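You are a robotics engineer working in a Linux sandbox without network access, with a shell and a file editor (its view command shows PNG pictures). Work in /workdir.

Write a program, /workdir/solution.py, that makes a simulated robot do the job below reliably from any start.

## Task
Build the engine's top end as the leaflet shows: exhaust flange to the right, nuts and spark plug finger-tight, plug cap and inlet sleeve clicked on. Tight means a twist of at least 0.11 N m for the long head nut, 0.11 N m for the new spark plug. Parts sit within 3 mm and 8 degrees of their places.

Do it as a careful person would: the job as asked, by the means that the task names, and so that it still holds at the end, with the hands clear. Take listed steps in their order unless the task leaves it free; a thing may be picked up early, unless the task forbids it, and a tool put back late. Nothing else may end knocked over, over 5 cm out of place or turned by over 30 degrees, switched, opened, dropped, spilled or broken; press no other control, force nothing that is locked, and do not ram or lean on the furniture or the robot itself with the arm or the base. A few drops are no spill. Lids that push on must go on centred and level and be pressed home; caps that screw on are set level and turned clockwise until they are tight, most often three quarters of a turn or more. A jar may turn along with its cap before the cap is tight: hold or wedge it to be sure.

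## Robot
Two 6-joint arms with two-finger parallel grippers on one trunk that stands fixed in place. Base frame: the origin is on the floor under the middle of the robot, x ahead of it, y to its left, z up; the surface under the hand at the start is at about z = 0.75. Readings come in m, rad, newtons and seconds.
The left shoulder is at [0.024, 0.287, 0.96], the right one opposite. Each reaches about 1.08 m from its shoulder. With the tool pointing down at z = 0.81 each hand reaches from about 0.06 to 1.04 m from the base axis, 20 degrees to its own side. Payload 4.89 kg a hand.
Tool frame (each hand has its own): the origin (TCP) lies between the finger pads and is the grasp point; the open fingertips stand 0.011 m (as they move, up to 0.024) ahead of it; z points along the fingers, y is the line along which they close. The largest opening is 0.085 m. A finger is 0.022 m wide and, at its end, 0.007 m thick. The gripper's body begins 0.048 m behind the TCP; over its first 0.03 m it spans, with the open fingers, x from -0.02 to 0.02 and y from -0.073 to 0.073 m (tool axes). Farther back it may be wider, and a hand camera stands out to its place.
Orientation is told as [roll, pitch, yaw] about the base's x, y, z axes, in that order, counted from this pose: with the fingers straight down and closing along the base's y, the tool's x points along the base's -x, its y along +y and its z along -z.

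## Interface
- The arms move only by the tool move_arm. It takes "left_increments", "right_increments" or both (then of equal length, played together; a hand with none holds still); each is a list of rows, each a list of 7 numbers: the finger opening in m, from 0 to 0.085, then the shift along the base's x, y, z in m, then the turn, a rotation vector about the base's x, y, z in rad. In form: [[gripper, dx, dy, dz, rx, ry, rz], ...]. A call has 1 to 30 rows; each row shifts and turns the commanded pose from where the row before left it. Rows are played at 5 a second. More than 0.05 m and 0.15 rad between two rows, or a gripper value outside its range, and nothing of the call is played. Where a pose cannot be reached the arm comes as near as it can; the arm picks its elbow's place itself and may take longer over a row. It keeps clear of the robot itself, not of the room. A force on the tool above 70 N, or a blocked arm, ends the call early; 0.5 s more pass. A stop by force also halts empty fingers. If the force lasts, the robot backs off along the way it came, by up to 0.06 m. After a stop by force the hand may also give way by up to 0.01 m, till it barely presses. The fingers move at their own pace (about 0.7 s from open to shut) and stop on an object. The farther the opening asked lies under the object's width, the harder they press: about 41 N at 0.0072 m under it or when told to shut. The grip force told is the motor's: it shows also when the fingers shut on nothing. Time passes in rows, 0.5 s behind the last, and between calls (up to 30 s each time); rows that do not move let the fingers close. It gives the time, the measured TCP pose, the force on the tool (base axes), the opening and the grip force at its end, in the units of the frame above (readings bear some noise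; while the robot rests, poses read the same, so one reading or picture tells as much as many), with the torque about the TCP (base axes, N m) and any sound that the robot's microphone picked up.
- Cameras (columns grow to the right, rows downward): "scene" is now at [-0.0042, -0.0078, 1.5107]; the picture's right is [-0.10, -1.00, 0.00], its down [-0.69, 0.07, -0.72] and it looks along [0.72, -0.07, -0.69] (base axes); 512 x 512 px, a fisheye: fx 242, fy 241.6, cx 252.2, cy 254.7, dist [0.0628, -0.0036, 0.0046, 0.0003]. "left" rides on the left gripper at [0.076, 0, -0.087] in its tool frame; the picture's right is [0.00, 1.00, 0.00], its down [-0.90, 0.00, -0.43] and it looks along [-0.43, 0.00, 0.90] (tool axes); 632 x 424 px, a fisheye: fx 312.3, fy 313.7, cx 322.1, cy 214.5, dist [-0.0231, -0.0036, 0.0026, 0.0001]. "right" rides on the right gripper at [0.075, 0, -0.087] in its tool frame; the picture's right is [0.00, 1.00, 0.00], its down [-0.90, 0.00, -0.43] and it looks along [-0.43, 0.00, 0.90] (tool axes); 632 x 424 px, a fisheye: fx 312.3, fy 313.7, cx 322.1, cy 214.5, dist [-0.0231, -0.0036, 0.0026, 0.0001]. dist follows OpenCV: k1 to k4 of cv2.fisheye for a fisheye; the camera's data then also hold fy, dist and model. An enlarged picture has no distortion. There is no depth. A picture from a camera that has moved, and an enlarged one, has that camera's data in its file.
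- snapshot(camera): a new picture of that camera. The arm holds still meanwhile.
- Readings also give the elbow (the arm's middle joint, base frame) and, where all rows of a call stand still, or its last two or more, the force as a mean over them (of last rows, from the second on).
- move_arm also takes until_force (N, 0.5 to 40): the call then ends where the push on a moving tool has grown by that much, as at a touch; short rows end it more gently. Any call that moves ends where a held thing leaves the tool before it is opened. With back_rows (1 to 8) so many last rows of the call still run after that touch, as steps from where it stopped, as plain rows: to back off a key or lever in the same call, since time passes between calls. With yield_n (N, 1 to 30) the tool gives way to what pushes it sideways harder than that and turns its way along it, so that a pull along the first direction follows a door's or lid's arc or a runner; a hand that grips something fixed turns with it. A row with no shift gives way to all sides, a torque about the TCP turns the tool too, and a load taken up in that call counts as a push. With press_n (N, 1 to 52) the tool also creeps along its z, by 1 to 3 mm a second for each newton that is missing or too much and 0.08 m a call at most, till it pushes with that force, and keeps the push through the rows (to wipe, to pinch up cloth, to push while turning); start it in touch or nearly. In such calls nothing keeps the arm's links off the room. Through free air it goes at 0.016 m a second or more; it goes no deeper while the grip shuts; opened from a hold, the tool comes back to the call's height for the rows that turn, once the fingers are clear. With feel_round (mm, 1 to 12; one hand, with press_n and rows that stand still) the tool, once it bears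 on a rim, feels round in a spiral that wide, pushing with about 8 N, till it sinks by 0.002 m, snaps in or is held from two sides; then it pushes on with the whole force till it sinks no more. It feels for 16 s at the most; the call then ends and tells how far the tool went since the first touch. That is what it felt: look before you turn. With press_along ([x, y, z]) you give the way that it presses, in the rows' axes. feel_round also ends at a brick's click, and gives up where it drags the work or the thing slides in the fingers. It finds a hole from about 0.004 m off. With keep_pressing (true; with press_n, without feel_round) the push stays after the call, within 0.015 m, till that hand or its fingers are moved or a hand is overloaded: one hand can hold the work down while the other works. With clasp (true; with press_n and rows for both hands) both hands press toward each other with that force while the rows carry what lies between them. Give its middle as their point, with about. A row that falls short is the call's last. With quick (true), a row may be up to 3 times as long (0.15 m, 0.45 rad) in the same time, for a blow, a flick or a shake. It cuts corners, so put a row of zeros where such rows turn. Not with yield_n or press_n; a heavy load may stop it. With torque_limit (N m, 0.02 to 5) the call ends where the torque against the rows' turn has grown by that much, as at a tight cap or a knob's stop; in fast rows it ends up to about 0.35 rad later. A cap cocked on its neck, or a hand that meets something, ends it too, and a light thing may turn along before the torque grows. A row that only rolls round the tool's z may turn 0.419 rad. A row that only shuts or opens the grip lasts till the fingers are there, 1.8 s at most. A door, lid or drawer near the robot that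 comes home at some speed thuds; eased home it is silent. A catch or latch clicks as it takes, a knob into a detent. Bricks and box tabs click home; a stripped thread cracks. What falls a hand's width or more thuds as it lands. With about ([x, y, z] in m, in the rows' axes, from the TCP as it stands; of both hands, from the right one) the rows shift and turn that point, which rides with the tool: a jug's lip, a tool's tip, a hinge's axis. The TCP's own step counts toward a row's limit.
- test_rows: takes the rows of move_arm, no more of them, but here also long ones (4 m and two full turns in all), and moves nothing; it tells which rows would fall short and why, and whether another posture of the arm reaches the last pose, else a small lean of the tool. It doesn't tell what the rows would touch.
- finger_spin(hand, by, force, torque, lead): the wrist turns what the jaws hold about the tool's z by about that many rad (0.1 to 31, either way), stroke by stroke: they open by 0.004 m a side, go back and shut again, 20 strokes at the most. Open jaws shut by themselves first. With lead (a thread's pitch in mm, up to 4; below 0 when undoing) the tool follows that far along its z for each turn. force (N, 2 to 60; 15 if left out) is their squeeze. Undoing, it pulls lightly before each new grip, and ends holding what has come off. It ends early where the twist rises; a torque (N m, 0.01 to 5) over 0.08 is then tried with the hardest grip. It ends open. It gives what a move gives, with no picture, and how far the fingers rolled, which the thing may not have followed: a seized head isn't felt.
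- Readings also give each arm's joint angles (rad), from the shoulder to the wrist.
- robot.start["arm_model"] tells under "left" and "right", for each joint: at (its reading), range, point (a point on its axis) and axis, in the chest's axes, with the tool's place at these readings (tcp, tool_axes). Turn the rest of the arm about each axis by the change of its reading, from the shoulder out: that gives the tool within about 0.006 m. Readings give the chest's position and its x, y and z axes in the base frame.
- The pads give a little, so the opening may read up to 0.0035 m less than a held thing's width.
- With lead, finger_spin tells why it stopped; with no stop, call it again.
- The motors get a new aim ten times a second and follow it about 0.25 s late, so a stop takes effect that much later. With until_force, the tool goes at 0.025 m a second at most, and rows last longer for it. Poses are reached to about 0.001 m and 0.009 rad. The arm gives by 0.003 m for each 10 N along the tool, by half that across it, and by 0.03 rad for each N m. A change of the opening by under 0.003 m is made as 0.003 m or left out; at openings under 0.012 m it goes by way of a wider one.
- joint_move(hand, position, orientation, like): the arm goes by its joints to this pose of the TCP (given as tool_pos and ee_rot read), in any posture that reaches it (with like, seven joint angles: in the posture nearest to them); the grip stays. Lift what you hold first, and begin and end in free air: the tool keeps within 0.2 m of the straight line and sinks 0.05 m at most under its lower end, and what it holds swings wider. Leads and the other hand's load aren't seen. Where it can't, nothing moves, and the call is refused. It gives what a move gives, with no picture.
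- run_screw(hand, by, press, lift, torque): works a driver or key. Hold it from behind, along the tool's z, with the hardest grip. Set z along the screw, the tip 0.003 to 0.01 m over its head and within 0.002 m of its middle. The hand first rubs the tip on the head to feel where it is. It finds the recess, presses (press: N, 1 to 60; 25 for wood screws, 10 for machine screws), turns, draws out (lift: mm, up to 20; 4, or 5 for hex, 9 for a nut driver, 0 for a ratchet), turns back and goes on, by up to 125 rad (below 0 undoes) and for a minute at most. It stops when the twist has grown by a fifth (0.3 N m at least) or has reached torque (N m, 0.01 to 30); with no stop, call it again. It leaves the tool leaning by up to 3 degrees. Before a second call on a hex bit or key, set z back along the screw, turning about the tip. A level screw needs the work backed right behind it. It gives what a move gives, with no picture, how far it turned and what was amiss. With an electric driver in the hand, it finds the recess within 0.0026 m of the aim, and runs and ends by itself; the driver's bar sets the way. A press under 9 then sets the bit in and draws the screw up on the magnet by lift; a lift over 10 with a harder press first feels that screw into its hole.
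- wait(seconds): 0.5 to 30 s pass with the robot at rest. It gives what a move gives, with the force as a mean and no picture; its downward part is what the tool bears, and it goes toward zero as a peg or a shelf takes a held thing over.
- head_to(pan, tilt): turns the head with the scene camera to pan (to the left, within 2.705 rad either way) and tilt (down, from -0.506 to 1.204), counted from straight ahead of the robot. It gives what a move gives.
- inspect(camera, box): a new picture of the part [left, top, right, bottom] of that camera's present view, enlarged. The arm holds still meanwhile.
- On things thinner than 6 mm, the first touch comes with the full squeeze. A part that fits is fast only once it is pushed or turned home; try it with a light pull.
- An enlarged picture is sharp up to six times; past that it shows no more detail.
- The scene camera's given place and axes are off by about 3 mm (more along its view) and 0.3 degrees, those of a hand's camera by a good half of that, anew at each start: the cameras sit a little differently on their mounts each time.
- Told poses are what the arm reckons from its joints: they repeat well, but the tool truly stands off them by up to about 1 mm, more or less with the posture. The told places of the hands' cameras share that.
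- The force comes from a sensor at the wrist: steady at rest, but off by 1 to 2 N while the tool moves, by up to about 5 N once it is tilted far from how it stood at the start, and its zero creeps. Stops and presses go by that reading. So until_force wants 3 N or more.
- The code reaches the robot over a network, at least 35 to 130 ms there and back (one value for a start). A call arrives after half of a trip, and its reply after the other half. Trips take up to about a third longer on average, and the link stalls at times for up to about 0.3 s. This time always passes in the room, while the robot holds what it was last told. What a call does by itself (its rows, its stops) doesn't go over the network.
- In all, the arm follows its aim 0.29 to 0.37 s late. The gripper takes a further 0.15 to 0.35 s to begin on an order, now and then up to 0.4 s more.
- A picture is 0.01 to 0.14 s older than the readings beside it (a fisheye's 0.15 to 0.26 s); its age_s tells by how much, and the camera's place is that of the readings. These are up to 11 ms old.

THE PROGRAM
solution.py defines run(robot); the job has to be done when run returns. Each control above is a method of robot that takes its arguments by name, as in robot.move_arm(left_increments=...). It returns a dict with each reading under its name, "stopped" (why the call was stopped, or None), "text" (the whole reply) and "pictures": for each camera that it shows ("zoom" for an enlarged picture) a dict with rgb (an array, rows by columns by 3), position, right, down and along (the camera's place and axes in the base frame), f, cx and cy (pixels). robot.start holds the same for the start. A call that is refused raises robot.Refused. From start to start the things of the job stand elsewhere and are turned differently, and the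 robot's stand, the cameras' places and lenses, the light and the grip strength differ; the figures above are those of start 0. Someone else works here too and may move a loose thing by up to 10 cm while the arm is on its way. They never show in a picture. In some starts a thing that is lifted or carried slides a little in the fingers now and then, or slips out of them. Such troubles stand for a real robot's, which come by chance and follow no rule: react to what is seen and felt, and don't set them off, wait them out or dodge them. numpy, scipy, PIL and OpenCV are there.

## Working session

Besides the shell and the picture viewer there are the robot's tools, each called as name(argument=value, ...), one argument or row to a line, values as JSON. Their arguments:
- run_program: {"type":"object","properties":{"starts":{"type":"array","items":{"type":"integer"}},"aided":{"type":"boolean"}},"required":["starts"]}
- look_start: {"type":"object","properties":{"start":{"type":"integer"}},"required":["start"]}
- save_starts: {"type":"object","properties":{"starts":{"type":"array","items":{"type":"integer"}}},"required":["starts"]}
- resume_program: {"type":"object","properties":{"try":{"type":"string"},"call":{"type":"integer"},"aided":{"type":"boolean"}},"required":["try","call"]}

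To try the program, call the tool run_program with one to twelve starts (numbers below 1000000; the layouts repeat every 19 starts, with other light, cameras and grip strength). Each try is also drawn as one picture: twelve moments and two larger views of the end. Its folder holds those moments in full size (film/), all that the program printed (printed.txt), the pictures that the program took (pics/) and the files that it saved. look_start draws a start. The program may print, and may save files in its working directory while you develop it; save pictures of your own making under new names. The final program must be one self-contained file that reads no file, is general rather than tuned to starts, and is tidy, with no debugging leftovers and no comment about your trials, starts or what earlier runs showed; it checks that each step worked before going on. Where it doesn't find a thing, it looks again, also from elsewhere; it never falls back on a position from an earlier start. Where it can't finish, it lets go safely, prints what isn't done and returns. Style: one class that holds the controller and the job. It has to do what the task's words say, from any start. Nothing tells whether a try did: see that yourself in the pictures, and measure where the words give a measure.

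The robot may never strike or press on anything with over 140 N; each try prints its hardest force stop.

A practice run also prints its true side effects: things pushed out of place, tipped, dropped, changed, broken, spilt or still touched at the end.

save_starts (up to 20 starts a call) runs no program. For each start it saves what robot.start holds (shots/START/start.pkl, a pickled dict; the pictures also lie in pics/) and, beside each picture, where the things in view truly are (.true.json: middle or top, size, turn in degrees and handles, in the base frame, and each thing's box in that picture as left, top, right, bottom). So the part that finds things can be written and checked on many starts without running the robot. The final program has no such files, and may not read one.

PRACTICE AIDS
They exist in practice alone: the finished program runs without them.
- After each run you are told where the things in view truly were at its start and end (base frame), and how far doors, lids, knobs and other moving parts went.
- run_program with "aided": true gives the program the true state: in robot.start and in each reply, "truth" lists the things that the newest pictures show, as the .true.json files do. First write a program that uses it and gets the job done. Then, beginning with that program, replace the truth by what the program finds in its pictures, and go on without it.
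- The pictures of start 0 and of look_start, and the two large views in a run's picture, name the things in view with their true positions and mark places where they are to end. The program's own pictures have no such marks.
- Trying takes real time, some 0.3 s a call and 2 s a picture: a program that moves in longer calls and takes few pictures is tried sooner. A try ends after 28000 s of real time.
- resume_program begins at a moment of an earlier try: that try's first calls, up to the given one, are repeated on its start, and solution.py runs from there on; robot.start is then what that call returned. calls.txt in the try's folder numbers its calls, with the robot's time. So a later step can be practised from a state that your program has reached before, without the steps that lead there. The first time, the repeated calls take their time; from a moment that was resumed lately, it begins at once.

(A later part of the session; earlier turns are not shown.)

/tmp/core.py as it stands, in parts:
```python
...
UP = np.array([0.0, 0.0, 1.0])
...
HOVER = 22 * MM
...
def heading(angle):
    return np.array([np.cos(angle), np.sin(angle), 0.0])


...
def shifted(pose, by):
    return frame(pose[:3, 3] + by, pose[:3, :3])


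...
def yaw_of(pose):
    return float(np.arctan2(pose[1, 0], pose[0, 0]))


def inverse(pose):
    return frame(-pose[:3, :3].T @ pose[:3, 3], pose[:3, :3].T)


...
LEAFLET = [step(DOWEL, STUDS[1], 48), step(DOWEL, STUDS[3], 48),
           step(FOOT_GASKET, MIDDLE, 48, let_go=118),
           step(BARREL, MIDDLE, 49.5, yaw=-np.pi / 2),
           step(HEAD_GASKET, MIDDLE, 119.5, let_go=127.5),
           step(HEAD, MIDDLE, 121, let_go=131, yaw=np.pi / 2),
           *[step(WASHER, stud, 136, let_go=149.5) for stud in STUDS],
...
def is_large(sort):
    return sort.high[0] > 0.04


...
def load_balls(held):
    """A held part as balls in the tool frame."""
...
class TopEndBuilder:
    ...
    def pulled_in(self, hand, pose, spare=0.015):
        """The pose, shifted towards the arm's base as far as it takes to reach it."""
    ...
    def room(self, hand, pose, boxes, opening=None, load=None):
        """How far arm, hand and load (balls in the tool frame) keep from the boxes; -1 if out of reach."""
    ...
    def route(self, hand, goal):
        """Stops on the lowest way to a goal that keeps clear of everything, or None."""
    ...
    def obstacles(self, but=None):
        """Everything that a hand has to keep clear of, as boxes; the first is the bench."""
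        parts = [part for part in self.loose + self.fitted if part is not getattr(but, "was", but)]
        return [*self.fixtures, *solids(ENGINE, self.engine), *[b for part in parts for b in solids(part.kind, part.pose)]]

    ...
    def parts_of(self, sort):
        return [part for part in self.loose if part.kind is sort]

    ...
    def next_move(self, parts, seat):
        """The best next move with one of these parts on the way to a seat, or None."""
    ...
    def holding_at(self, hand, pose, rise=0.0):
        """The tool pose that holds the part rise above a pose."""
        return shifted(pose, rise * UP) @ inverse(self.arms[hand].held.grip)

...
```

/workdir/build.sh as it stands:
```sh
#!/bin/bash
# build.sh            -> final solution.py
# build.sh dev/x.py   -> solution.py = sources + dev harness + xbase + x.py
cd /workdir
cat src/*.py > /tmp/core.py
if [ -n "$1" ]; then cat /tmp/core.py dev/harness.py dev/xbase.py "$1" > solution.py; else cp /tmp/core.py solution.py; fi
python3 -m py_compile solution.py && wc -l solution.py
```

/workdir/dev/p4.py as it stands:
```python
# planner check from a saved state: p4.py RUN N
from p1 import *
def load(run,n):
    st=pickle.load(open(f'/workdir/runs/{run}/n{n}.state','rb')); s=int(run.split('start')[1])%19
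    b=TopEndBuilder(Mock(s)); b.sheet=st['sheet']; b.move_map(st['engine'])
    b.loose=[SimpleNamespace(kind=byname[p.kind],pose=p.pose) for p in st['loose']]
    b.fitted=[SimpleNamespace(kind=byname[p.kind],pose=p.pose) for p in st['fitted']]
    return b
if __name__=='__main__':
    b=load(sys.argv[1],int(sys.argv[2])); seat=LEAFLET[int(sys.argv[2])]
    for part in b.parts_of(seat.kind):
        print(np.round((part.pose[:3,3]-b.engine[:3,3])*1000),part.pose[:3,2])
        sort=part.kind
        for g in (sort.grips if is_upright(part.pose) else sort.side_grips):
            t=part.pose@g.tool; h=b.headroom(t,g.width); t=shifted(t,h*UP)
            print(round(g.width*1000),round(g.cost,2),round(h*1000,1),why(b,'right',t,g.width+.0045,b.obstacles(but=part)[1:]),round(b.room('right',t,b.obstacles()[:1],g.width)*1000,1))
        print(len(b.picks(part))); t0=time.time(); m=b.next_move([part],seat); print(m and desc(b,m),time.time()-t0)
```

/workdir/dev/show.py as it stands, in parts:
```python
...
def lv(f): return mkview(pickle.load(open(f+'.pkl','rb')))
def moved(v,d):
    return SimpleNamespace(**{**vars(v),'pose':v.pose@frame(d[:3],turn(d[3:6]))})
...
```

run_program(
  starts=[39,42,25],
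)

```text
start 39: the program crashed; ended at 174 s after 58 calls; force stops 0; side effects: none; picture: runs/037_start39/film.png
truly, at the start (base frame, m): green foot gasket middle [0.801, 0.264, 0.763], turned -90.0 degrees; cylinder barrel middle [0.673, 0.119, 0.785], turned -89.0 degrees; copper head gasket middle [0.682, 0.265, 0.763], turned -90.0 degrees; cylinder head middle [0.828, 0.123, 0.765], turned 75.0 degrees; hollow dowel middle [0.73, -0.28, 0.758], turned -70.0 degrees; hollow dowel middle [0.634, 0.019, 0.758], turned -2.0 degrees; head washer middle [0.743, -0.218, 0.763], turned -90.0 degrees; head washer middle [0.651, -0.218, 0.763], turned -90.0 degrees; head washer middle [0.697, -0.218, 0.763], turned -90.0 degrees; head washer middle [0.789, -0.218, 0.763], turned -90.0 degrees; long head nut middle [0.659, -0.317, 0.756], turned -148.0 degrees; long head nut middle [0.627, -0.143, 0.756], turned -45.0 degrees; long head nut middle [0.875, -0.275, 0.756], turned 49.0 degrees; long head nut middle [0.615, -0.264, 0.756], turned 47.0 degrees; new spark plug middle [0.628, -0.433, 0.76], turned 174.0 degrees; red plug cap middle [0.785, -0.304, 0.76], turned -82.0 degrees
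truly, at the end (base frame, m): green foot gasket middle [0.801, 0.264, 0.763], turned -90.0 degrees; cylinder barrel middle [0.673, 0.119, 0.785], turned -89.0 degrees; copper head gasket middle [0.725, -0.529, 0.751], turned 167.0 degrees; cylinder head middle [0.828, 0.123, 0.765], turned 75.0 degrees; hollow dowel middle [0.73, -0.28, 0.758], turned -70.0 degrees; hollow dowel middle [0.634, 0.019, 0.758], turned -2.0 degrees; head washer middle [0.743, -0.218, 0.763], turned -90.0 degrees; head washer middle [0.651, -0.218, 0.763], turned -90.0 degrees; head washer middle [0.697, -0.218, 0.763], turned -90.0 degrees; head washer middle [0.789, -0.218, 0.763], turned -90.0 degrees; long head nut middle [0.659, -0.317, 0.756], turned -148.0 degrees; long head nut middle [0.627, -0.143, 0.756], turned -45.0 degrees; long head nut middle [0.875, -0.275, 0.756], turned 49.0 degrees; long head nut middle [0.615, -0.264, 0.756], turned 47.0 degrees; new spark plug middle [0.628, -0.433, 0.76], turned 174.0 degrees; red plug cap middle [0.785, -0.304, 0.76], turned -82.0 degrees
cal left 0.89 [ 0.7755 -0.0687  0.7495]
cal right 0.89 [ 0.7753 -0.0697  0.7507]
    stock 001 at [ -80. -460.] + plugL[-147, -364]1.7 sleeve[48, -374]1.7 -
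    stock 002 at [ 100. -460.] + -
    stock 003 at [ 100. -260.] + capL[11, -234]2.1 nutL[101, -206]1.9 washer[-31, -147]1.5 washer[15, -148]1.2 -
    stock 004 at [ -80. -260.] + nutL[-116, -248]1.6 nutL[-161, -195]1.5 washer[-78, -148]2.1 dowel[-44, -211]1.5 washer[-123, -148]1.4 -
    stock 005 at [-80. -60.] + nutL[-147, -72]1.7 -
    stock 006 at [100. -60.] + nut[92, -194]1.6 -
    stock 007 at [100. 170.] + head[52, 196]2.1 -
    stock 008 at [100. 330.] + gasket[26, 336]2.6 -
    stock 009 at [-80. 330.] + gasket[-92, 336]1.5 -
    stock 010 at [-80. 170.] + barrel[-102, 196]1.7 dowel[-140, 89]1.3 -
STATE n0 call 38 clock 115.7
    stock 011 at [-92. 336.] + -
    fit 012_gasket_measure q 1.00 d [ 0.4 -1.1  0.3] t [-0.  -0.  -0.1]
  pick copper head gasket right at [-91.7 336.1  12.8] lean 0 w 18/27 cost 0.8 -> (array([ -50.4, -460. ,    6. ]), '')
    fit 013_gasket_measure q 0.96 d [-0.7 -1.1 -0.3] t [ 0. -0. -0.]
 147.9 #47 r until_force=6: tcp [-128.4  335.4   29.5] F [-0.5  1.2 -0.3] gap 26.8/0.1 
 150.8 #49 r jaws 15.4: tcp [-128.5  335.4   29.5] F [-0.2  1.3 -0.1] gap 18.0/18.5 
    fit 014_gasket_check_grip q 0.90 d [-0.3  0.3 -0. ] t [ 0.1 -0.  -0.5]
 169.8 #55 r until_force=3: tcp [ -41.9 -424.8   23.8] part [ -50.4 -459.6    6. ] F [ 0.2 -0.1  1.2] gap 18.0/18.4 stopped in row 19 (right hand): FORCE
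 172.9 #57 r jaws 23.0: tcp [ -41.8 -424.8   24.5] part [ -50.3 -459.6    6.7] F [0.4 0.  0.9] gap 23.2/0.0 
Traceback (most recent call last):
  File "solution.py", line 2044, in run
    K.squeeze=sq*MM; K.grips=[moved(pinch((-36.9,0,0),16.2,yaw,lean),aside) for yaw in SIDEWAYS]
                              ~~~~~^^^^^^^^^^^^^^^^^^^^^^^^^^^^^^^^^^^^^^^^
  File "<string>", line 5, in moved
AttributeError: 'types.SimpleNamespace' object has no attribute 'pose'

start 42: the program crashed; ended at 172 s after 58 calls; force stops 0; side effects: none; picture: runs/037_start42/film.png
truly, at the start (base frame, m): green foot gasket middle [0.805, 0.215, 0.763], turned -90.0 degrees; cylinder barrel middle [0.697, 0.062, 0.785], turned -75.0 degrees; copper head gasket middle [0.683, 0.214, 0.763], turned -89.0 degrees; cylinder head middle [0.84, 0.075, 0.765], turned 1.0 degrees; hollow dowel middle [0.773, -0.449, 0.758], turned -127.0 degrees; hollow dowel middle [0.841, -0.271, 0.758], turned 63.0 degrees; head washer middle [0.743, -0.268, 0.763], turned -90.0 degrees; head washer middle [0.651, -0.268, 0.763], turned -90.0 degrees; head washer middle [0.693, -0.268, 0.763], turned -92.0 degrees; head washer middle [0.789, -0.268, 0.763], turned -90.0 degrees; long head nut middle [0.66, -0.374, 0.756], turned -165.0 degrees; long head nut middle [0.722, -0.333, 0.762], turned -82.0 degrees; long head nut middle [0.842, -0.315, 0.756], turned -44.0 degrees; long head nut middle [0.79, -0.363, 0.756], turned -98.0 degrees; new spark plug middle [0.711, -0.436, 0.76], turned -88.0 degrees; red plug cap middle [0.885, -0.395, 0.76], turned -5.0 degrees
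truly, at the end (base frame, m): green foot gasket middle [0.805, 0.215, 0.763], turned -90.0 degrees; cylinder barrel middle [0.697, 0.062, 0.785], turned -75.0 degrees; copper head gasket middle [0.725, -0.58, 0.751], turned 167.0 degrees; cylinder head middle [0.84, 0.075, 0.765], turned 1.0 degrees; hollow dowel middle [0.773, -0.449, 0.758], turned -127.0 degrees; hollow dowel middle [0.841, -0.271, 0.758], turned 63.0 degrees; head washer middle [0.743, -0.268, 0.763], turned -90.0 degrees; head washer middle [0.651, -0.268, 0.763], turned -90.0 degrees; head washer middle [0.693, -0.268, 0.763], turned -92.0 degrees; head washer middle [0.789, -0.268, 0.763], turned -90.0 degrees; long head nut middle [0.66, -0.374, 0.756], turned -165.0 degrees; long head nut middle [0.722, -0.333, 0.762], turned -82.0 degrees; long head nut middle [0.842, -0.315, 0.756], turned -44.0 degrees; long head nut middle [0.79, -0.363, 0.756], turned -98.0 degrees; new spark plug middle [0.711, -0.436, 0.76], turned -88.0 degrees; red plug cap middle [0.885, -0.395, 0.76], turned -5.0 degrees
cal left 0.87 [ 0.7749 -0.119   0.7508]
cal right 0.86 [ 0.7747 -0.1199  0.7504]
    stock 001 at [ -80. -460.] + plugL[-63, -317]1.6 sleeve[51, -370]1.7 dowel[-2, -330]1.5 -
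    stock 002 at [ 100. -460.] + -
    stock 003 at [ 100. -260.] + capL[112, -274]1.9 nutL[69, -195]1.6 nutL[16, -243]1.6 washer[-30, -148]1.6 dowel[67, -151]1.5 washer[16, -147]1.3 -
    stock 004 at [ -80. -260.] + nut[-51, -213]1.9 nutL[-115, -254]1.7 washer[-81, -148]2.3 nut[2, -242]1.5 washer[-122, -148]1.6 nut[54, -202]1.3 -
    stock 005 at [-80. -60.] + nut[50, -190]1.2 nut[-59, -203]1.0 nut[59, -182]1.0 -
    stock 006 at [100. -60.] + - nut[50, -190]1.2 nut[59, -182]1.0
    stock 007 at [100. 170.] + head[66, 198]2.1 -
    stock 008 at [100. 330.] + gasket[32, 336]2.6 -
    stock 009 at [-80. 330.] + gasket[-92, 334]1.4 -
    stock 010 at [-80. 170.] + barrel[-78, 190]1.6 -
STATE n0 call 39 clock 115.4
    stock 011 at [-92. 334.] + -
    fit 012_gasket_measure q 1.00 d [-0.  -1.   0.3] t [-0.  -0.   1.2]
  pick copper head gasket right at [-91.9 334.   12.8] lean 0 w 18/27 cost 0.6 -> (array([ -50.1, -460. ,    6. ]), '')
    fit 013_gasket_measure q 0.96 d [-0.2  1.1 -0.2] t [-0.  -0.  -1.3]
 144.3 #47 r until_force=6: tcp [-127.3  334.8   29.9] F [-0.3  0.2  1.1] gap 27.9/0.1 
 147.4 #49 r jaws 15.4: tcp [-127.3  334.8   30.2] F [0.1 0.3 0.9] gap 18.3/17.6 
    fit 014_gasket_check_grip q 0.85 d [-0.3 -0.9 -0.5] t [ 0.4 -0.  -1.6]
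 167.1 #55 r until_force=3: tcp [ -40.5 -424.9   23.9] part [ -49.8 -459.7    5.7] F [-0.5  0.4  1.7] gap 18.3/18.6 stopped in row 20 (right hand): FORCE
 170.2 #57 r jaws 23.3: tcp [ -40.6 -424.8   24.7] part [ -49.9 -459.6    6.5] F [-0.4  0.6  0.5] gap 23.2/0.0 
Traceback (most recent call last):
  File "solution.py", line 2044, in run
    K.squeeze=sq*MM; K.grips=[moved(pinch((-36.9,0,0),16.2,yaw,lean),aside) for yaw in SIDEWAYS]
                              ~~~~~^^^^^^^^^^^^^^^^^^^^^^^^^^^^^^^^^^^^^^^^
  File "<string>", line 5, in moved
AttributeError: 'types.SimpleNamespace' object has no attribute 'pose'

start 25: the program crashed; ended at 174 s after 58 calls; force stops 0; side effects: none; picture: runs/037_start25/film.png
truly, at the start (base frame, m): green foot gasket middle [0.805, 0.265, 0.763], turned -90.0 degrees; cylinder barrel middle [0.677, 0.128, 0.785], turned -111.0 degrees; copper head gasket middle [0.685, 0.265, 0.763], turned -92.0 degrees; cylinder head middle [0.855, 0.087, 0.765], turned -27.0 degrees; hollow dowel middle [0.809, -0.436, 0.758], turned 126.0 degrees; head washer middle [0.743, -0.218, 0.763], turned -90.0 degrees; head washer middle [0.651, -0.218, 0.763], turned -90.0 degrees; head washer middle [0.697, -0.218, 0.763], turned -90.0 degrees; head washer middle [0.789, -0.218, 0.763], turned -90.0 degrees; long head nut middle [0.631, -0.338, 0.756], turned -24.0 degrees; long head nut middle [0.786, -0.385, 0.756], turned -91.0 degrees; long head nut middle [0.909, -0.182, 0.756], turned -122.0 degrees; long head nut middle [0.706, -0.288, 0.756], turned -100.0 degrees; new spark plug middle [0.709, -0.447, 0.76], turned -80.0 degrees; red plug cap middle [0.864, -0.287, 0.76], turned 104.0 degrees; inlet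 sleeve middle [0.923, -0.401, 0.766], turned 138.0 degrees
truly, at the end (base frame, m): green foot gasket middle [0.805, 0.265, 0.763], turned -90.0 degrees; cylinder barrel middle [0.677, 0.128, 0.785], turned -111.0 degrees; copper head gasket middle [0.866, -0.531, 0.751], turned 167.0 degrees; cylinder head middle [0.855, 0.087, 0.765], turned -27.0 degrees; hollow dowel middle [0.809, -0.436, 0.758], turned 126.0 degrees; head washer middle [0.743, -0.218, 0.763], turned -90.0 degrees; head washer middle [0.651, -0.218, 0.763], turned -90.0 degrees; head washer middle [0.697, -0.218, 0.763], turned -90.0 degrees; head washer middle [0.789, -0.218, 0.763], turned -90.0 degrees; long head nut middle [0.631, -0.338, 0.756], turned -24.0 degrees; long head nut middle [0.786, -0.385, 0.756], turned -91.0 degrees; long head nut middle [0.706, -0.288, 0.756], turned -100.0 degrees; new spark plug middle [0.709, -0.447, 0.76], turned -80.0 degrees; red plug cap middle [0.864, -0.287, 0.76], turned 104.0 degrees; inlet sleeve middle [0.923, -0.401, 0.766], turned 138.0 degrees; engine leaflet middle [1.057, -0.104, 0.883], turned -87.0 degrees
cal left 0.89 [ 0.7755 -0.0697  0.7506]
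cal right 0.89 [ 0.7753 -0.0696  0.7509]
    stock 001 at [ -80. -460.] + plugL[-66, -377]1.7 nutL[12, -317]1.5 dowel[33, -365]1.5 nut[9, -327]1.0 -
    stock 002 at [ 100. -460.] + sleeve[148, -331]1.6 - nut[9, -327]1.0
    stock 003 at [ 100. -260.] + capL[88, -216]2.3 washer[-33, -147]1.7 dowel[71, -151]1.6 washer[14, -147]1.4 nutL[131, -117]1.2 -
    stock 004 at [ -80. -260.] + nutL[-144, -266]1.9 nutL[-69, -218]1.6 nut[-3, -312]1.6 washer[-78, -147]2.2 washer[-124, -147]1.6 -
    stock 005 at [-80. -60.] + nut[-79, -203]1.2 -
    stock 006 at [100. -60.] + nutL[134, -110]1.9 - nutL[131, -117]1.2
    stock 007 at [100. 170.] + head[80, 160]2.1 -
    stock 008 at [100. 330.] + gasket[32, 336]2.6 -
    stock 009 at [-80. 330.] + gasket[-90, 336]1.4 -
    stock 010 at [-80. 170.] + barrel[-94, 204]1.8 -
STATE n0 call 38 clock 114.3
    stock 011 at [-90. 336.] + -
    fit 012_gasket_measure q 1.00 d [ 0.3 -2.5  0. ] t [ 0.  -0.   0.3]
  pick copper head gasket right at [-90.3 335.9  12.8] lean 0 w 18/27 cost 1.0 -> (array([  90.4, -459.9,    6. ]), '')
    fit 013_gasket_measure q 0.95 d [-0.5 -1.2 -0.2] t [0.  0.  2.7]
 146.1 #47 r until_force=6: tcp [-127.2  335.5   29.1] F [-0.6 -0.7  1.3] gap 27.2/0.1 
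 149.1 #49 r jaws 15.4: tcp [-127.1  335.5   29.4] F [-0.6 -0.7  1.4] gap 18.0/18.2 
    fit 014_gasket_check_grip q 0.90 d [0.1 0.4 0.2] t [ 0.1 -0.2  0.5]
 170.1 #55 r until_force=3: tcp [  98.2 -425.2   23.7] part [  91.1 -460.4    5.9] F [ 0.  -1.1  1.8] gap 18.0/17.9 stopped in row 18 (right hand): FORCE
 173.1 #57 r jaws 23.0: tcp [  98.  -425.3   24.4] part [  90.9 -460.5    6.6] F [-0.2 -1.2  1.2] gap 23.1/0.1 
Traceback (most recent call last):
  File "solution.py", line 2044, in run
    K.squeeze=sq*MM; K.grips=[moved(pinch((-36.9,0,0),16.2,yaw,lean),aside) for yaw in SIDEWAYS]
                              ~~~~~^^^^^^^^^^^^^^^^^^^^^^^^^^^^^^^^^^^^^^^^
  File "<string>", line 5, in moved
AttributeError: 'types.SimpleNamespace' object has no attribute 'pose'
```

```bash
cd /workdir; grep -ln "moved(" dev/*.py; sed -i 's/^def moved(v,d):/def movedview(v,d):/' dev/show.py; ./build.sh dev/x_hold.py
```

```text
dev/c1.py
dev/m2.py
dev/m_engine.py
dev/m_parts.py
dev/show.py
dev/x_hold.py
2074 solution.py
```

run_program(
  starts=[39,42,25],
)

```text
start 39: the program ran to its end; ended at 759 s after 453 calls; force stops 0; side effects: none; picture: runs/038_start39/film.png
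truly, at the start (base frame, m): green foot gasket middle [0.801, 0.264, 0.763], turned -90.0 degrees; cylinder barrel middle [0.673, 0.119, 0.785], turned -89.0 degrees; copper head gasket middle [0.682, 0.265, 0.763], turned -90.0 degrees; cylinder head middle [0.828, 0.123, 0.765], turned 75.0 degrees; hollow dowel middle [0.73, -0.28, 0.758], turned -70.0 degrees; hollow dowel middle [0.634, 0.019, 0.758], turned -2.0 degrees; head washer middle [0.743, -0.218, 0.763], turned -90.0 degrees; head washer middle [0.651, -0.218, 0.763], turned -90.0 degrees; head washer middle [0.697, -0.218, 0.763], turned -90.0 degrees; head washer middle [0.789, -0.218, 0.763], turned -90.0 degrees; long head nut middle [0.659, -0.317, 0.756], turned -148.0 degrees; long head nut middle [0.627, -0.143, 0.756], turned -45.0 degrees; long head nut middle [0.875, -0.275, 0.756], turned 49.0 degrees; long head nut middle [0.615, -0.264, 0.756], turned 47.0 degrees; new spark plug middle [0.628, -0.433, 0.76], turned 174.0 degrees; red plug cap middle [0.785, -0.304, 0.76], turned -82.0 degrees
truly, at the end (base frame, m): green foot gasket middle [0.801, 0.264, 0.763], turned -90.0 degrees; cylinder barrel middle [0.673, 0.119, 0.785], turned -89.0 degrees; copper head gasket middle [0.73, -0.534, 0.751], turned 166.0 degrees; cylinder head middle [0.828, 0.123, 0.765], turned 75.0 degrees; hollow dowel middle [0.73, -0.28, 0.758], turned -70.0 degrees; hollow dowel middle [0.634, 0.019, 0.758], turned -2.0 degrees; head washer middle [0.743, -0.218, 0.763], turned -90.0 degrees; head washer middle [0.651, -0.218, 0.763], turned -90.0 degrees; head washer middle [0.697, -0.218, 0.763], turned -90.0 degrees; head washer middle [0.789, -0.218, 0.763], turned -90.0 degrees; long head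 nut middle [0.659, -0.317, 0.756], turned -148.0 degrees; long head nut middle [0.627, -0.143, 0.756], turned -45.0 degrees; long head nut middle [0.875, -0.275, 0.756], turned 49.0 degrees; long head nut middle [0.615, -0.264, 0.756], turned 47.0 degrees; new spark plug middle [0.628, -0.433, 0.76], turned 174.0 degrees; red plug cap middle [0.785, -0.304, 0.76], turned -82.0 degrees
[  47.2 -375.8   36.5] F [0.8 1.1 0.8] gap 44.4/0.1 
 726.3 #434 r : tcp [  47.2 -375.7   36.9] F [0.4 1.2 0.9] gap 32.0/1.9 stopped in row 3 (right hand): the held thing left the tool
 727.6 #435 r jaws 31.0: tcp [  47.2 -375.7   36.9] F [0.5 1.2 0.8] gap 32.0/2.3 
    fit 146_sleeve_run q 0.51 d [-3.9 -0.4  4.5] t [ 0.1 -7.8  0. ]
    fit 147_sleeve_run q 0.52 d [-4.  -0.4  4.5] t [ 0.1 -7.8  0. ]
    fit 148_sleeve_run q 0.49 d [0.2 0.6 0.5] t [ 0.  -1.1  0. ]
    fit 149_sleeve_run q 0.49 d [0.2 0.6 0.5] t [ 0.  -1.1  0. ]
    fit 150_sleeve_run q 0.49 d [0.2 0.6 0.5] t [ 0.  -1.1  0. ]
HOLD sleeve 4 2.1s:-4.4(0.51) 32.0/1.9 4.6s:-4.4(0.52) 32.0/2.2 7.0s:-0.5(0.49) 32.0/2.3 9.4s:-0.5(0.49) 32.0/1.9 11.9s:-0.5(0.49) 32.0/2.0
 750.0 #449 r until_force=3: tcp [  47.2 -375.3   36.2] part [  47.9 -374.9   -0.2] F [0.3 0.4 0.6] gap 31.6/1.4 stopped in row 26 (right hand): FORCE
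 753.1 #451 r jaws 38.0: tcp [  47.5 -375.1   37.3] part [  48.3 -374.8    0.9] F [0.1 0.3 1. ] gap 38.4/0.0 
............................................................................................................................................................................................................................................................................................................................................................................................................................................................................................................................................................................................................................................................................................................................................................................................................................................................................................................................................................................................................................................................................................................................................................................................................................................................................................................................................................................................................................................................................................................................................................

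start 42: the program ran to its end; ended at 715 s after 408 calls; force stops 0; side effects: none; picture: runs/038_start42/film.png
truly, at the start (base frame, m): green foot gasket middle [0.805, 0.215, 0.763], turned -90.0 degrees; cylinder barrel middle [0.697, 0.062, 0.785], turned -75.0 degrees; copper head gasket middle [0.683, 0.214, 0.763], turned -89.0 degrees; cylinder head middle [0.84, 0.075, 0.765], turned 1.0 degrees; hollow dowel middle [0.773, -0.449, 0.758], turned -127.0 degrees; hollow dowel middle [0.841, -0.271, 0.758], turned 63.0 degrees; head washer middle [0.743, -0.268, 0.763], turned -90.0 degrees; head washer middle [0.651, -0.268, 0.763], turned -90.0 degrees; head washer middle [0.693, -0.268, 0.763], turned -92.0 degrees; head washer middle [0.789, -0.268, 0.763], turned -90.0 degrees; long head nut middle [0.66, -0.374, 0.756], turned -165.0 degrees; long head nut middle [0.722, -0.333, 0.762], turned -82.0 degrees; long head nut middle [0.842, -0.315, 0.756], turned -44.0 degrees; long head nut middle [0.79, -0.363, 0.756], turned -98.0 degrees; new spark plug middle [0.711, -0.436, 0.76], turned -88.0 degrees; red plug cap middle [0.885, -0.395, 0.76], turned -5.0 degrees
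truly, at the end (base frame, m): green foot gasket middle [0.805, 0.215, 0.763], turned -90.0 degrees; cylinder barrel middle [0.697, 0.062, 0.785], turned -75.0 degrees; copper head gasket middle [0.722, -0.586, 0.751], turned 161.0 degrees; cylinder head middle [0.84, 0.075, 0.765], turned 1.0 degrees; hollow dowel middle [0.773, -0.449, 0.758], turned -127.0 degrees; hollow dowel middle [0.841, -0.271, 0.758], turned 63.0 degrees; head washer middle [0.743, -0.268, 0.763], turned -90.0 degrees; head washer middle [0.651, -0.268, 0.763], turned -90.0 degrees; head washer middle [0.693, -0.268, 0.763], turned -92.0 degrees; head washer middle [0.789, -0.268, 0.763], turned -90.0 degrees; long head nut middle [0.66, -0.374, 0.756], turned -165.0 degrees; long head nut middle [0.722, -0.333, 0.762], turned -82.0 degrees; long head nut middle [0.842, -0.315, 0.756], turned -44.0 degrees; long head nut middle [0.79, -0.363, 0.756], turned -98.0 degrees; new spark plug middle [0.711, -0.436, 0.76], turned -88.0 degrees; red plug cap middle [0.885, -0.395, 0.76], turned -5.0 degrees
part [  52.  -368.3    0.7] F [-0.3  0.9  1.2] gap 26.7/9.2 stopped in row 26 (right hand): FORCE
 687.6 #393 r jaws 38.0: tcp [  52.1 -367.8   38.1] part [  52.  -368.1    1.6] F [-0.5  0.4  0. ] gap 38.4/0.3 
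    stock 124 at [  52. -369.] + -
    fit 125_sleeve_measure q 0.87 d [-0.5 -1.   0.2] t [-0. -0. -0.]
    fit 126_sleeve_measure q 0.60 d [ 0.6 -1.3 -0. ] t [-0. -0. -0.]
  pick inlet sleeve right at [  52.7 -368.1   16.2] lean 0 w 35/44 cost 0.1 -> seat
    fit 127_sleeve_measure q 0.78 d [-0.8  0.2  0.3] t [-0. -0.  0.]
 701.5 #401 r until_force=6: tcp [  51.5 -368.1   36.1] F [-0.4  0.3  1. ] gap 44.0/0.1 
 704.8 #403 r : tcp [  51.6 -368.1   35.8] F [-0.3  0.7  1.2] gap 32.5/2.6 stopped in row 3 (right hand): the held thing left the tool
 706.8 #404 r jaws 31.0: tcp [  51.7 -368.1   36.1] F [-0.2  0.8  1.1] gap 33.5/0.4 
HOLD sleeve setback 4 the fingers did not close on the inlet sleeve
 709.5 #406 r jaws 38.0: tcp [  51.7 -368.1   36.2] F [-0.3  1.1  1.1] gap 38.4/0.0 
............................................................................................................................................................................................................................................................................................................................................................................................................................................................................................................................................................................................................................................................................................................................................................................................................................................................................................................................................................................................................................................................................................................................................................................................................................................................................................................................................................................................................................................................................................................................................................

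start 25: the program ran to its end; ended at 734 s after 443 calls; force stops 1, the hardest at 70 N; side effects: none; picture: runs/038_start25/film.png
truly, at the start (base frame, m): green foot gasket middle [0.805, 0.265, 0.763], turned -90.0 degrees; cylinder barrel middle [0.677, 0.128, 0.785], turned -111.0 degrees; copper head gasket middle [0.685, 0.265, 0.763], turned -92.0 degrees; cylinder head middle [0.855, 0.087, 0.765], turned -27.0 degrees; hollow dowel middle [0.809, -0.436, 0.758], turned 126.0 degrees; head washer middle [0.743, -0.218, 0.763], turned -90.0 degrees; head washer middle [0.651, -0.218, 0.763], turned -90.0 degrees; head washer middle [0.697, -0.218, 0.763], turned -90.0 degrees; head washer middle [0.789, -0.218, 0.763], turned -90.0 degrees; long head nut middle [0.631, -0.338, 0.756], turned -24.0 degrees; long head nut middle [0.786, -0.385, 0.756], turned -91.0 degrees; long head nut middle [0.909, -0.182, 0.756], turned -122.0 degrees; long head nut middle [0.706, -0.288, 0.756], turned -100.0 degrees; new spark plug middle [0.709, -0.447, 0.76], turned -80.0 degrees; red plug cap middle [0.864, -0.287, 0.76], turned 104.0 degrees; inlet sleeve middle [0.923, -0.401, 0.766], turned 138.0 degrees
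truly, at the end (base frame, m): green foot gasket middle [0.805, 0.265, 0.763], turned -90.0 degrees; cylinder barrel middle [0.677, 0.128, 0.785], turned -111.0 degrees; copper head gasket middle [0.859, -0.537, 0.751], turned 163.0 degrees; cylinder head middle [0.855, 0.087, 0.765], turned -27.0 degrees; hollow dowel middle [0.809, -0.436, 0.758], turned 126.0 degrees; hollow dowel middle [0.847, -0.222, 0.758], turned -171.0 degrees; head washer middle [0.743, -0.218, 0.763], turned -90.0 degrees; head washer middle [0.651, -0.218, 0.763], turned -90.0 degrees; head washer middle [0.697, -0.218, 0.763], turned -90.0 degrees; head washer middle [0.789, -0.218, 0.763], turned -90.0 degrees; long head nut middle [0.631, -0.338, 0.756], turned -24.0 degrees; long head nut middle [0.786, -0.385, 0.756], turned -91.0 degrees; long head nut middle [0.706, -0.288, 0.756], turned -100.0 degrees; new spark plug middle [0.709, -0.447, 0.76], turned -80.0 degrees; red plug cap middle [0.864, -0.287, 0.76], turned 104.0 degrees; inlet sleeve middle [0.923, -0.4, 0.766], turned 143.0 degrees
 1.4] gap 43.5/0.1 stops so far: 1, the hardest at 70 N
 702.4 #425 r jaws 31.0: tcp [ 148.1 -329.1   36.1] F [-0.8 -1.1  1.8] gap 31.6/2.5 stops so far: 1, the hardest at 70 N
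    fit 143_sleeve_run q 0.53 d [ 0.1 -0.6  0.6] t [ 0.1 -0.8  0. ]
    fit 144_sleeve_run q 0.53 d [ 0.1 -0.6  0.6] t [ 0.1 -0.8  0. ]
    fit 145_sleeve_run q 0.53 d [ 0.1 -0.5  0.5] t [ 0.1 -0.8  0. ]
    fit 146_sleeve_run q 0.54 d [ 0.  -0.5  0.6] t [ 0.2 -0.7  0. ]
    fit 147_sleeve_run q 0.54 d [ 0.  -0.5  0.6] t [ 0.1 -0.8  0. ]
HOLD sleeve 4 2.1s:-0.6(0.53) 31.6/2.3 4.5s:-0.6(0.53) 31.6/1.9 6.9s:-0.5(0.53) 31.6/2.1 9.4s:-0.6(0.54) 31.6/2.5 11.8s:-0.6(0.54) 31.6/2.1
 724.5 #439 r until_force=3: tcp [ 147.2 -329.1   35.8] part [ 147.7 -329.6    0.2] F [-0.1 -0.7  1. ] gap 31.6/2.8 stops so far: 1, the hardest at 70 N | stopped in row 25 (right hand): FORCE
 727.3 #441 r jaws 38.0: tcp [ 147.3 -329.2   36.9] part [ 147.8 -329.7    1.3] F [-0.5 -0.7  0.8] gap 38.4/0.0 stops so far: 1, the hardest at 70 N
............................................................................................................................................................................................................................................................................................................................................................................................................................................................................................................................................................................................................................................................................................................................................................................................................................................................................................................................................................................................................................................................................................................................................................................................................................................................................................................................................................................................................................................................................................................................................................
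```

```bash
cd /workdir; grep -h HOLD runs/038*/printed.txt | cut -c1-190; grep -n -B6 -A3 -m1 "stops so far" runs/038_start25/printed.txt | cut -c1-230
```

```text
HOLD 3 -0.8 1.9s:-0.2/0.6 3.8s:-0.3/0.6 5.8s:-0.3/0.5 7.7s:-0.3/0.6 9.6s:-0.3/0.5 11.5s:-0.3/0.6 13.4s:-0.3/0.6 15.3s:-0.3/0.6 17.2s:-0.3/0.6 19.1s:-0.3/0.6
HOLD 12 -0.8 1.9s:-0.1/0.7 3.8s:-0.1/0.6 5.7s:-0.2/0.6 7.6s:-0.2/0.6 9.5s:-0.2/0.6 11.4s:-0.2/0.6 13.3s:-0.2/0.6 15.3s:-0.2/0.6 17.2s:-0.2/0.6 19.1s:-0.2/0.6
HOLD 12 -0.65 1.9s:-0.1/0.5 3.8s:-0.1/0.4 5.8s:-0.0/0.4 7.7s:-0.0/0.4 9.6s:-0.0/0.4 11.5s:-0.0/0.4 13.4s:-0.1/0.4 15.3s:-0.1/0.4 17.2s:-0.1/0.4 19.1s:-0.1/0.4
HOLD 12 -0.95 1.9s:-0.0/0.6 3.8s:-0.1/0.6 5.7s:-0.1/0.5 7.6s:-0.1/0.5 9.5s:-0.1/0.6 11.4s:-0.1/0.6 13.3s:-0.1/0.6 15.2s:-0.1/0.6 17.1s:-0.2/0.6 19.0s:-0.1/0.6
HOLD 12 -0.5 1.9s:0.0/0.3 3.8s:0.1/0.3 5.7s:0.0/0.3 7.6s:-0.0/0.2 9.5s:-0.0/0.2 11.4s:-0.0/0.2 13.4s:-0.0/0.2 15.3s:-0.0/0.2 17.2s:0.0/0.1 19.1s:0.0/0.2
HOLD 6 -0.8 1.9s:-0.1/0.5 3.8s:-0.1/0.5 5.7s:-0.1/0.5 7.6s:-0.1/0.5 9.5s:-0.1/0.5 11.4s:-0.1/0.5 13.4s:-0.1/0.5 15.3s:-0.1/0.5 17.2s:-0.1/0.5 19.1s:-0.1/0.5
HOLD setback 6 -0.8 the right arm stopped in row 3 (right hand): the force on the tool passed its limit at 70 N (the readings are from after the stop); the commanded pose is now the measured
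HOLD 12 -0.8 1.9s:-0.1/0.7 3.8s:-0.2/0.6 5.7s:-0.2/0.6 7.6s:-0.3/0.5 9.5s:-0.3/0.5 11.4s:-0.3/0.5 13.3s:-0.3/0.5 15.2s:-0.3/0.5 17.1s:-0.3/0.6 19.0s:-0.3/0.5
HOLD setback 3 -0.65 the copper head gasket is not as it was seen
HOLD sleeve 4 2.1s:-0.7(0.50) 32.0/2.3 4.5s:-0.7(0.48) 32.0/2.0 7.0s:-0.8(0.45) 32.0/2.0 9.4s:-2.4(0.49) 32.0/2.4 11.9s:-0.7(0.49) 32.0/1.7
HOLD sleeve setback 7 the right arm stopped in row 4 (right hand): the held thing left the tool; the commanded pose is now the measured one
HOLD sleeve 4 2.1s:-1.0(0.50) 32.0/1.2 4.6s:-0.9(0.51) 32.0/2.0 7.0s:-0.9(0.52) 32.0/2.0 9.5s:-1.0(0.51) 32.0/1.7 12.0s:-0.9(0.52) 32.0/1.7
HOLD sleeve setback 7 the right arm stopped in row 5 (right hand): the held thing left the tool; the commanded pose is now the measured one
HOLD sleeve 10 2.1s:-1.0(0.32) 27.2/10.2 4.5s:-1.0(0.33) 27.2/9.4 6.9s:-1.1(0.33) 27.2/9.1 9.3s:-1.0(0.32) 27.2/10.0 11.7s:-1.0(0.32) 27.2/9.5
HOLD sleeve 4 2.1s:-0.6(0.53) 31.6/2.3 4.5s:-0.6(0.53) 31.6/1.9 6.9s:-0.5(0.53) 31.6/2.1 9.4s:-0.6(0.54) 31.6/2.5 11.8s:-0.6(0.54) 31.6/2.1
HOLD setback 3 -0.8 the right arm stopped in row 4 (right hand): the held thing left the tool; the commanded pose is now the measured one
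HOLD 12 -0.8 1.9s:0.0/0.4 3.8s:-0.1/0.4 5.8s:-0.1/0.4 7.7s:-0.1/0.4 9.6s:-0.1/0.4 11.5s:-0.1/0.4 13.4s:-0.1/0.4 15.3s:-0.1/0.4 17.2s:-0.1/0.4 19.1s:-0.1/0.4
HOLD 12 -0.65 1.9s:-0.0/0.3 3.8s:-0.0/0.3 5.7s:-0.0/0.3 7.6s:-0.1/0.4 9.6s:-0.0/0.3 11.5s:-0.1/0.3 13.4s:-0.1/0.3 15.3s:-0.1/0.3 17.2s:-0.1/0.3 19.1s:-0.0/0.3
HOLD 12 -0.95 1.9s:-0.1/0.4 3.9s:-0.2/0.4 5.8s:-0.2/0.3 7.7s:-0.2/0.4 9.6s:-0.2/0.4 11.5s:-0.2/0.4 13.4s:-0.2/0.4 15.3s:-0.2/0.4 17.2s:-0.2/0.4 19.1s:-0.2/0.4
HOLD 12 -0.5 1.9s:-0.1/0.1 3.8s:-0.1/0.2 5.7s:-0.1/0.2 7.6s:-0.1/0.2 9.5s:-0.1/0.3 11.4s:-0.1/0.2 13.3s:-0.1/0.3 15.3s:-0.1/0.3 17.2s:-0.1/0.2 19.1s:-0.1/0.3
HOLD 6 -0.8 1.9s:-0.0/0.4 3.8s:-0.0/0.3 5.7s:-0.0/0.3 7.7s:-0.0/0.3 9.6s:-0.0/0.3 11.5s:-0.0/0.3 13.4s:-0.0/0.4 15.3s:-0.0/0.4 17.2s:-0.0/0.4 19.2s:-0.0/0.4
HOLD 12 -0.8 1.9s:-0.1/0.4 3.8s:-0.1/0.4 5.7s:-0.1/0.4 7.6s:-0.1/0.3 9.5s:-0.1/0.3 11.5s:-0.1/0.3 13.4s:-0.1/0.3 15.3s:-0.1/0.3 17.2s:-0.1/0.3 19.1s:-0.2/0.3
HOLD 3 -0.65 1.8s:-0.1/0.3 3.8s:-0.1/0.3 5.7s:-0.0/0.3 7.6s:-0.1/0.4 9.5s:-0.0/0.4 11.4s:-0.0/0.4 13.3s:-0.0/0.4 15.2s:-0.1/0.4 17.1s:-0.1/0.4 19.0s:-0.1/0.4
HOLD setback 3 -0.65 the right arm stopped in row 3 (right hand): the held thing left the tool; the commanded pose is now the measured one
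HOLD sleeve 4 2.1s:-0.8(0.45) 31.6/2.0 4.6s:-0.8(0.43) 31.6/2.1 7.0s:-0.7(0.45) 31.6/1.6 9.5s:-1.1(0.43) 31.6/2.4 11.9s:-0.8(0.43) 31.6/1.7
HOLD sleeve 7 2.2s:-1.1(0.34) 29.6/4.3 4.6s:-1.2(0.35) 29.6/4.3 7.0s:-1.0(0.38) 29.6/4.2 9.4s:-0.9(0.38) 29.6/4.4 11.9s:-1.0(0.40) 29.6/4.4
HOLD sleeve 4 2.1s:-0.7(0.43) 31.2/3.1 4.5s:-0.7(0.44) 31.2/2.6 7.0s:-0.7(0.42) 31.2/2.9 9.5s:-0.8(0.45) 31.2/2.5 11.9s:-0.7(0.45) 31.2/2.9
HOLD sleeve 7 2.2s:-1.1(0.36) 29.6/4.9 4.6s:-1.1(0.36) 29.6/4.7 6.9s:-1.1(0.36) 29.6/4.8 9.4s:-1.0(0.36) 29.6/4.7 11.8s:-1.1(0.35) 29.6/4.5
HOLD sleeve setback 10 the fingers did not close on the inlet sleeve
HOLD sleeve 4 2.1s:-4.4(0.51) 32.0/1.9 4.6s:-4.4(0.52) 32.0/2.2 7.0s:-0.5(0.49) 32.0/2.3 9.4s:-0.5(0.49) 32.0/1.9 11.9s:-0.5(0.49) 32.0/2.0
HOLD setback 3 -0.8 the right arm stopped in row 4 (right hand): the held thing left the tool; the commanded pose is now the measured one
HOLD 12 -0.8 1.9s:0.0/0.3 3.8s:0.0/0.3 5.7s:0.0/0.3 7.6s:0.0/0.3 9.5s:0.1/0.3 11.4s:0.1/0.4 13.3s:0.1/0.4 15.2s:0.1/0.4 17.1s:0.1/0.4 19.0s:0.1/0.4
HOLD 12 -0.65 1.9s:0.0/0.1 3.8s:0.0/0.1 5.7s:0.1/0.1 7.6s:0.1/0.1 9.6s:0.1/0.1 11.4s:0.0/0.1 13.4s:0.0/0.1 15.3s:0.1/0.2 17.2s:0.1/0.1 19.1s:0.0/0.1
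HOLD 12 -0.95 1.9s:0.1/0.2 3.8s:0.1/0.3 5.7s:0.1/0.3 7.6s:0.2/0.3 9.5s:0.1/0.4 11.3s:0.1/0.3 13.2s:0.1/0.3 15.1s:0.2/0.3 17.0s:0.1/0.4 18.9s:0.2/0.4
HOLD 12 -0.5 1.9s:0.0/0.2 3.8s:-0.0/0.3 5.6s:-0.0/0.3 7.5s:0.0/0.3 9.4s:0.0/0.3 11.3s:0.0/0.3 13.3s:0.0/0.4 LOST
HOLD setback 12 -0.5 lost
HOLD 6 -0.8 1.9s:0.1/0.2 3.8s:0.1/0.2 5.7s:0.1/0.2 7.6s:0.1/0.2 9.5s:0.2/0.3 11.4s:0.1/0.3 13.3s:0.1/0.3 15.2s:0.1/0.3 17.1s:0.1/0.3 19.0s:0.2/0.3
HOLD setback 12 -0.8 the right arm stopped in row 3 (right hand): the held thing left the tool; the commanded pose is now the measured one
HOLD setback 3 -0.65 the right arm stopped in row 4 (right hand): the held thing left the tool; the commanded pose is now the measured one
HOLD sleeve 4 2.2s:-0.2(0.39) 30.4/3.1 4.6s:-0.1(0.36) 30.4/3.5 7.0s:-0.2(0.38) 30.4/2.8 9.4s:-0.4(0.41) 30.4/3.4 11.8s:-0.1(0.38) 30.4/3.5
HOLD sleeve 7 2.2s:-0.2(0.35) 29.5/4.7 4.6s:-0.2(0.36) 29.5/4.5 7.0s:-0.2(0.35) 29.5/3.9 9.4s:-0.2(0.36) 29.5/4.5 11.8s:-0.1(0.34) 29.5/3.3
HOLD sleeve 4 2.2s:-0.8(0.40) 31.6/1.8 4.6s:-0.8(0.41) 31.6/2.0 7.0s:-0.7(0.42) 31.6/1.6 9.4s:-0.7(0.44) 31.6/1.6 11.9s:-0.5(0.41) 31.6/1.7
HOLD sleeve 7 2.2s:-0.2(0.34) 29.1/4.7 4.6s:-0.2(0.35) 29.1/4.5 7.0s:-0.2(0.36) 29.1/5.0 9.4s:-0.3(0.35) 29.1/4.3 11.7s:-0.2(0.33) 29.1/5.2
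HOLD sleeve 10 2.2s:-0.8(0.32) 26.7/8.9 4.6s:-0.8(0.32) 26.7/8.8 7.0s:-0.8(0.32) 26.7/8.7 9.4s:-0.6(0.32) 26.7/9.1 11.7s:-0.8(0.30) 26.7/8.9
HOLD sleeve setback 4 the fingers did not close on the inlet sleeve
124-    fit 083_gasket_check_grip q 0.90 d [-0. -0.  0.] t [ 0. -0. -0.]
125-    fit 084_gasket_check_grip q 0.90 d [0. 0. 0.] t [-0.  0.  0.]
126-    fit 085_gasket_check_grip q 0.90 d [0. 0. 0.] t [-0. -0.  0.]
127-    fit 086_gasket_check_grip q 0.89 d [-0. -0. -0.] t [ 0.1 -0.  -0. ]
128-HOLD 6 -0.8 1.9s:-0.1/0.5 3.8s:-0.1/0.5 5.7s:-0.1/0.5 7.6s:-0.1/0.5 9.5s:-0.1/0.5 11.4s:-0.1/0.5 13.4s:-0.1/0.5 15.3s:-0.1/0.5 17.2s:-0.1/0.5 19.1s:-0.1/0.5
129- 427.0 #259 r until_force=3: tcp [  57.4 -445.5   24.4] part [  91.5 -463.     0.2] F [ 0.  -1.7  0.5] gap 15.6/27.5 stopped in row 25 (right hand): FORCE
130: 428.4 #260 r : tcp [  57.8 -447.1   28. ] part [  92.1 -464.8    4.1] F [ 0.3 -1.6 -0.1] gap 8.3/0.0 stops so far: 1, the hardest at 70 N | stopped in row 3 (right hand): the force on the tool passed its limit at 70 N (the re
131-HOLD setback 6 -0.8 the right arm stopped in row 3 (right hand): the force on the tool passed its limit at 70 N (the readings are from after the stop); the commanded pose is now the measured one
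132- 431.8 #262 r jaws 19.2: tcp [  57.6 -446.3   26.6] part [  91.9 -464.     2.7] F [ 0.  -1.8 -0.9] gap 19.2/0.0 stops so far: 1, the hardest at 70 N
133-    stock 087 at [  92. -464.] + gasket[92, -464]2.4 -
```

```bash
cd /workdir/dev
cat > p6.py <<'EOF'
# carrying routes from saved states: p6.py RUN...
from p4 import *
for run in sys.argv[1:]:
    out=[]
    for n in (0,1,2,3,4,5,6,8,9,14,15,16):
        try: b=load(run,n)
        except FileNotFoundError: continue
        seat=LEAFLET[n]; m=b.next_move(b.parts_of(seat.kind),seat)
        if m is None: out.append(f'{n}:none'); continue
        if not m.fits:
            b.loose=[p for p in b.loose if p is not m.part]; part=SimpleNamespace(kind=seat.kind,pose=m.goal); b.loose.append(part); m=b.next_move([part],seat)
            if not m.fits: continue
        hand=m.hand; arm=b.arms[hand]; b.loose=[p for p in b.loose if p is not m.part]
        arm.aim=shifted(m.start@m.grip.tool,.028*UP); arm.opening=m.grip.width; arm.held=SimpleNamespace(kind=seat.kind,grip=inverse(m.grip.tool))
        goal=shifted(m.goal,-seat.let_go*UP)
        hover=b.pulled_in(hand,b.holding_at(hand,goal,seat.entry+HOVER),0.004)
        asides=[shifted(hover,0.01*UP+way*heading(yaw_of(hover)+side)) for way,side in ((-0.07,0),(-0.085,0.9),(-0.085,-0.9),(-0.1,1.6),(-0.1,-1.6)) if is_large(seat.kind)]
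        asides=[p for p in asides if b.room(hand,p,b.obstacles(),load=load_balls(arm.held))>0.012]
        t0=time.time(); stops=b.route(hand,asides[0] if asides else hover)
        if stops is None: out.append(f'{n}:NOROUTE'); continue
        P=[((p@arm.held.grip)[:3,3]-b.engine[:3,3])*1000 for p in [arm.aim,*stops]]
        out.append(f'{n}:'+'>'.join(f'{p[0]:.0f},{p[1]:.0f},{p[2]:.0f}' for p in P))
    print(run,*out,sep='\n   ')
EOF
python3 p6.py 036_start30 036_start45 036_start47
```

```text
036_start30
   0:72,-272,28>72,-272,128>-33,32,175
   1:-139,-102,28>-139,-102,153>33,-32,175
   2:32,336,40>32,336,140>-64,133,162>0,-70,185
   3:-52,190,28>-52,190,153>-179,70,169>-67,-53,185
   4:-92,334,40>-92,334,65>-159,141,125>-67,-53,185
036_start45
   0:-158,-197,28>-181,-75,102>-32,33,175
   1:130,-119,28>130,-119,128>32,-33,175
   2:32,338,40>-20,223,113>53,67,185
   3:-88,160,28>-105,150,153>-110,41,169>53,-67,185
   4:-92,336,40>-3,100,185
   5:64,178,28>56,173,128>0,70,185
   6:-33,-148,40>-33,-148,190>33,32,190>33,32,175
   8:-78,-148,40>-78,-148,115>-134,-93,145>-33,-32,175
   9:14,-148,40>14,-148,165>32,-33,175
   15:50,-220,28>50,-220,103>-55,-110,160>0,0,216
   16:-26,-363,28>-134,-182,52>-82,0,75
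036_start47
   0:-138,-426,28>-174,-192,102>-33,32,175
   1:141,-30,28>141,-30,128>33,-32,175
   2:30,334,40>25,334,365>-71,64,365>70,0,185
   3:-108,218,28>-108,218,153>70,0,185
   4:-92,336,40>-92,336,140>70,0,185
   5:76,198,28>76,198,153>70,0,185
   6:14,-148,40>14,-148,190>32,33,190>32,33,175
   8:-31,-148,40>-31,-148,115>-111,-93,145>-32,-33,175
   9:-124,-148,40>-124,-148,165>33,-32,175
   14:-110,-240,28>-110,-240,203>0,0,203>0,0,161
   15:10,-240,28>10,-240,103>-75,-120,160>0,0,216
   16:-37,-377,28>-139,-189,52>-82,-0,75
```

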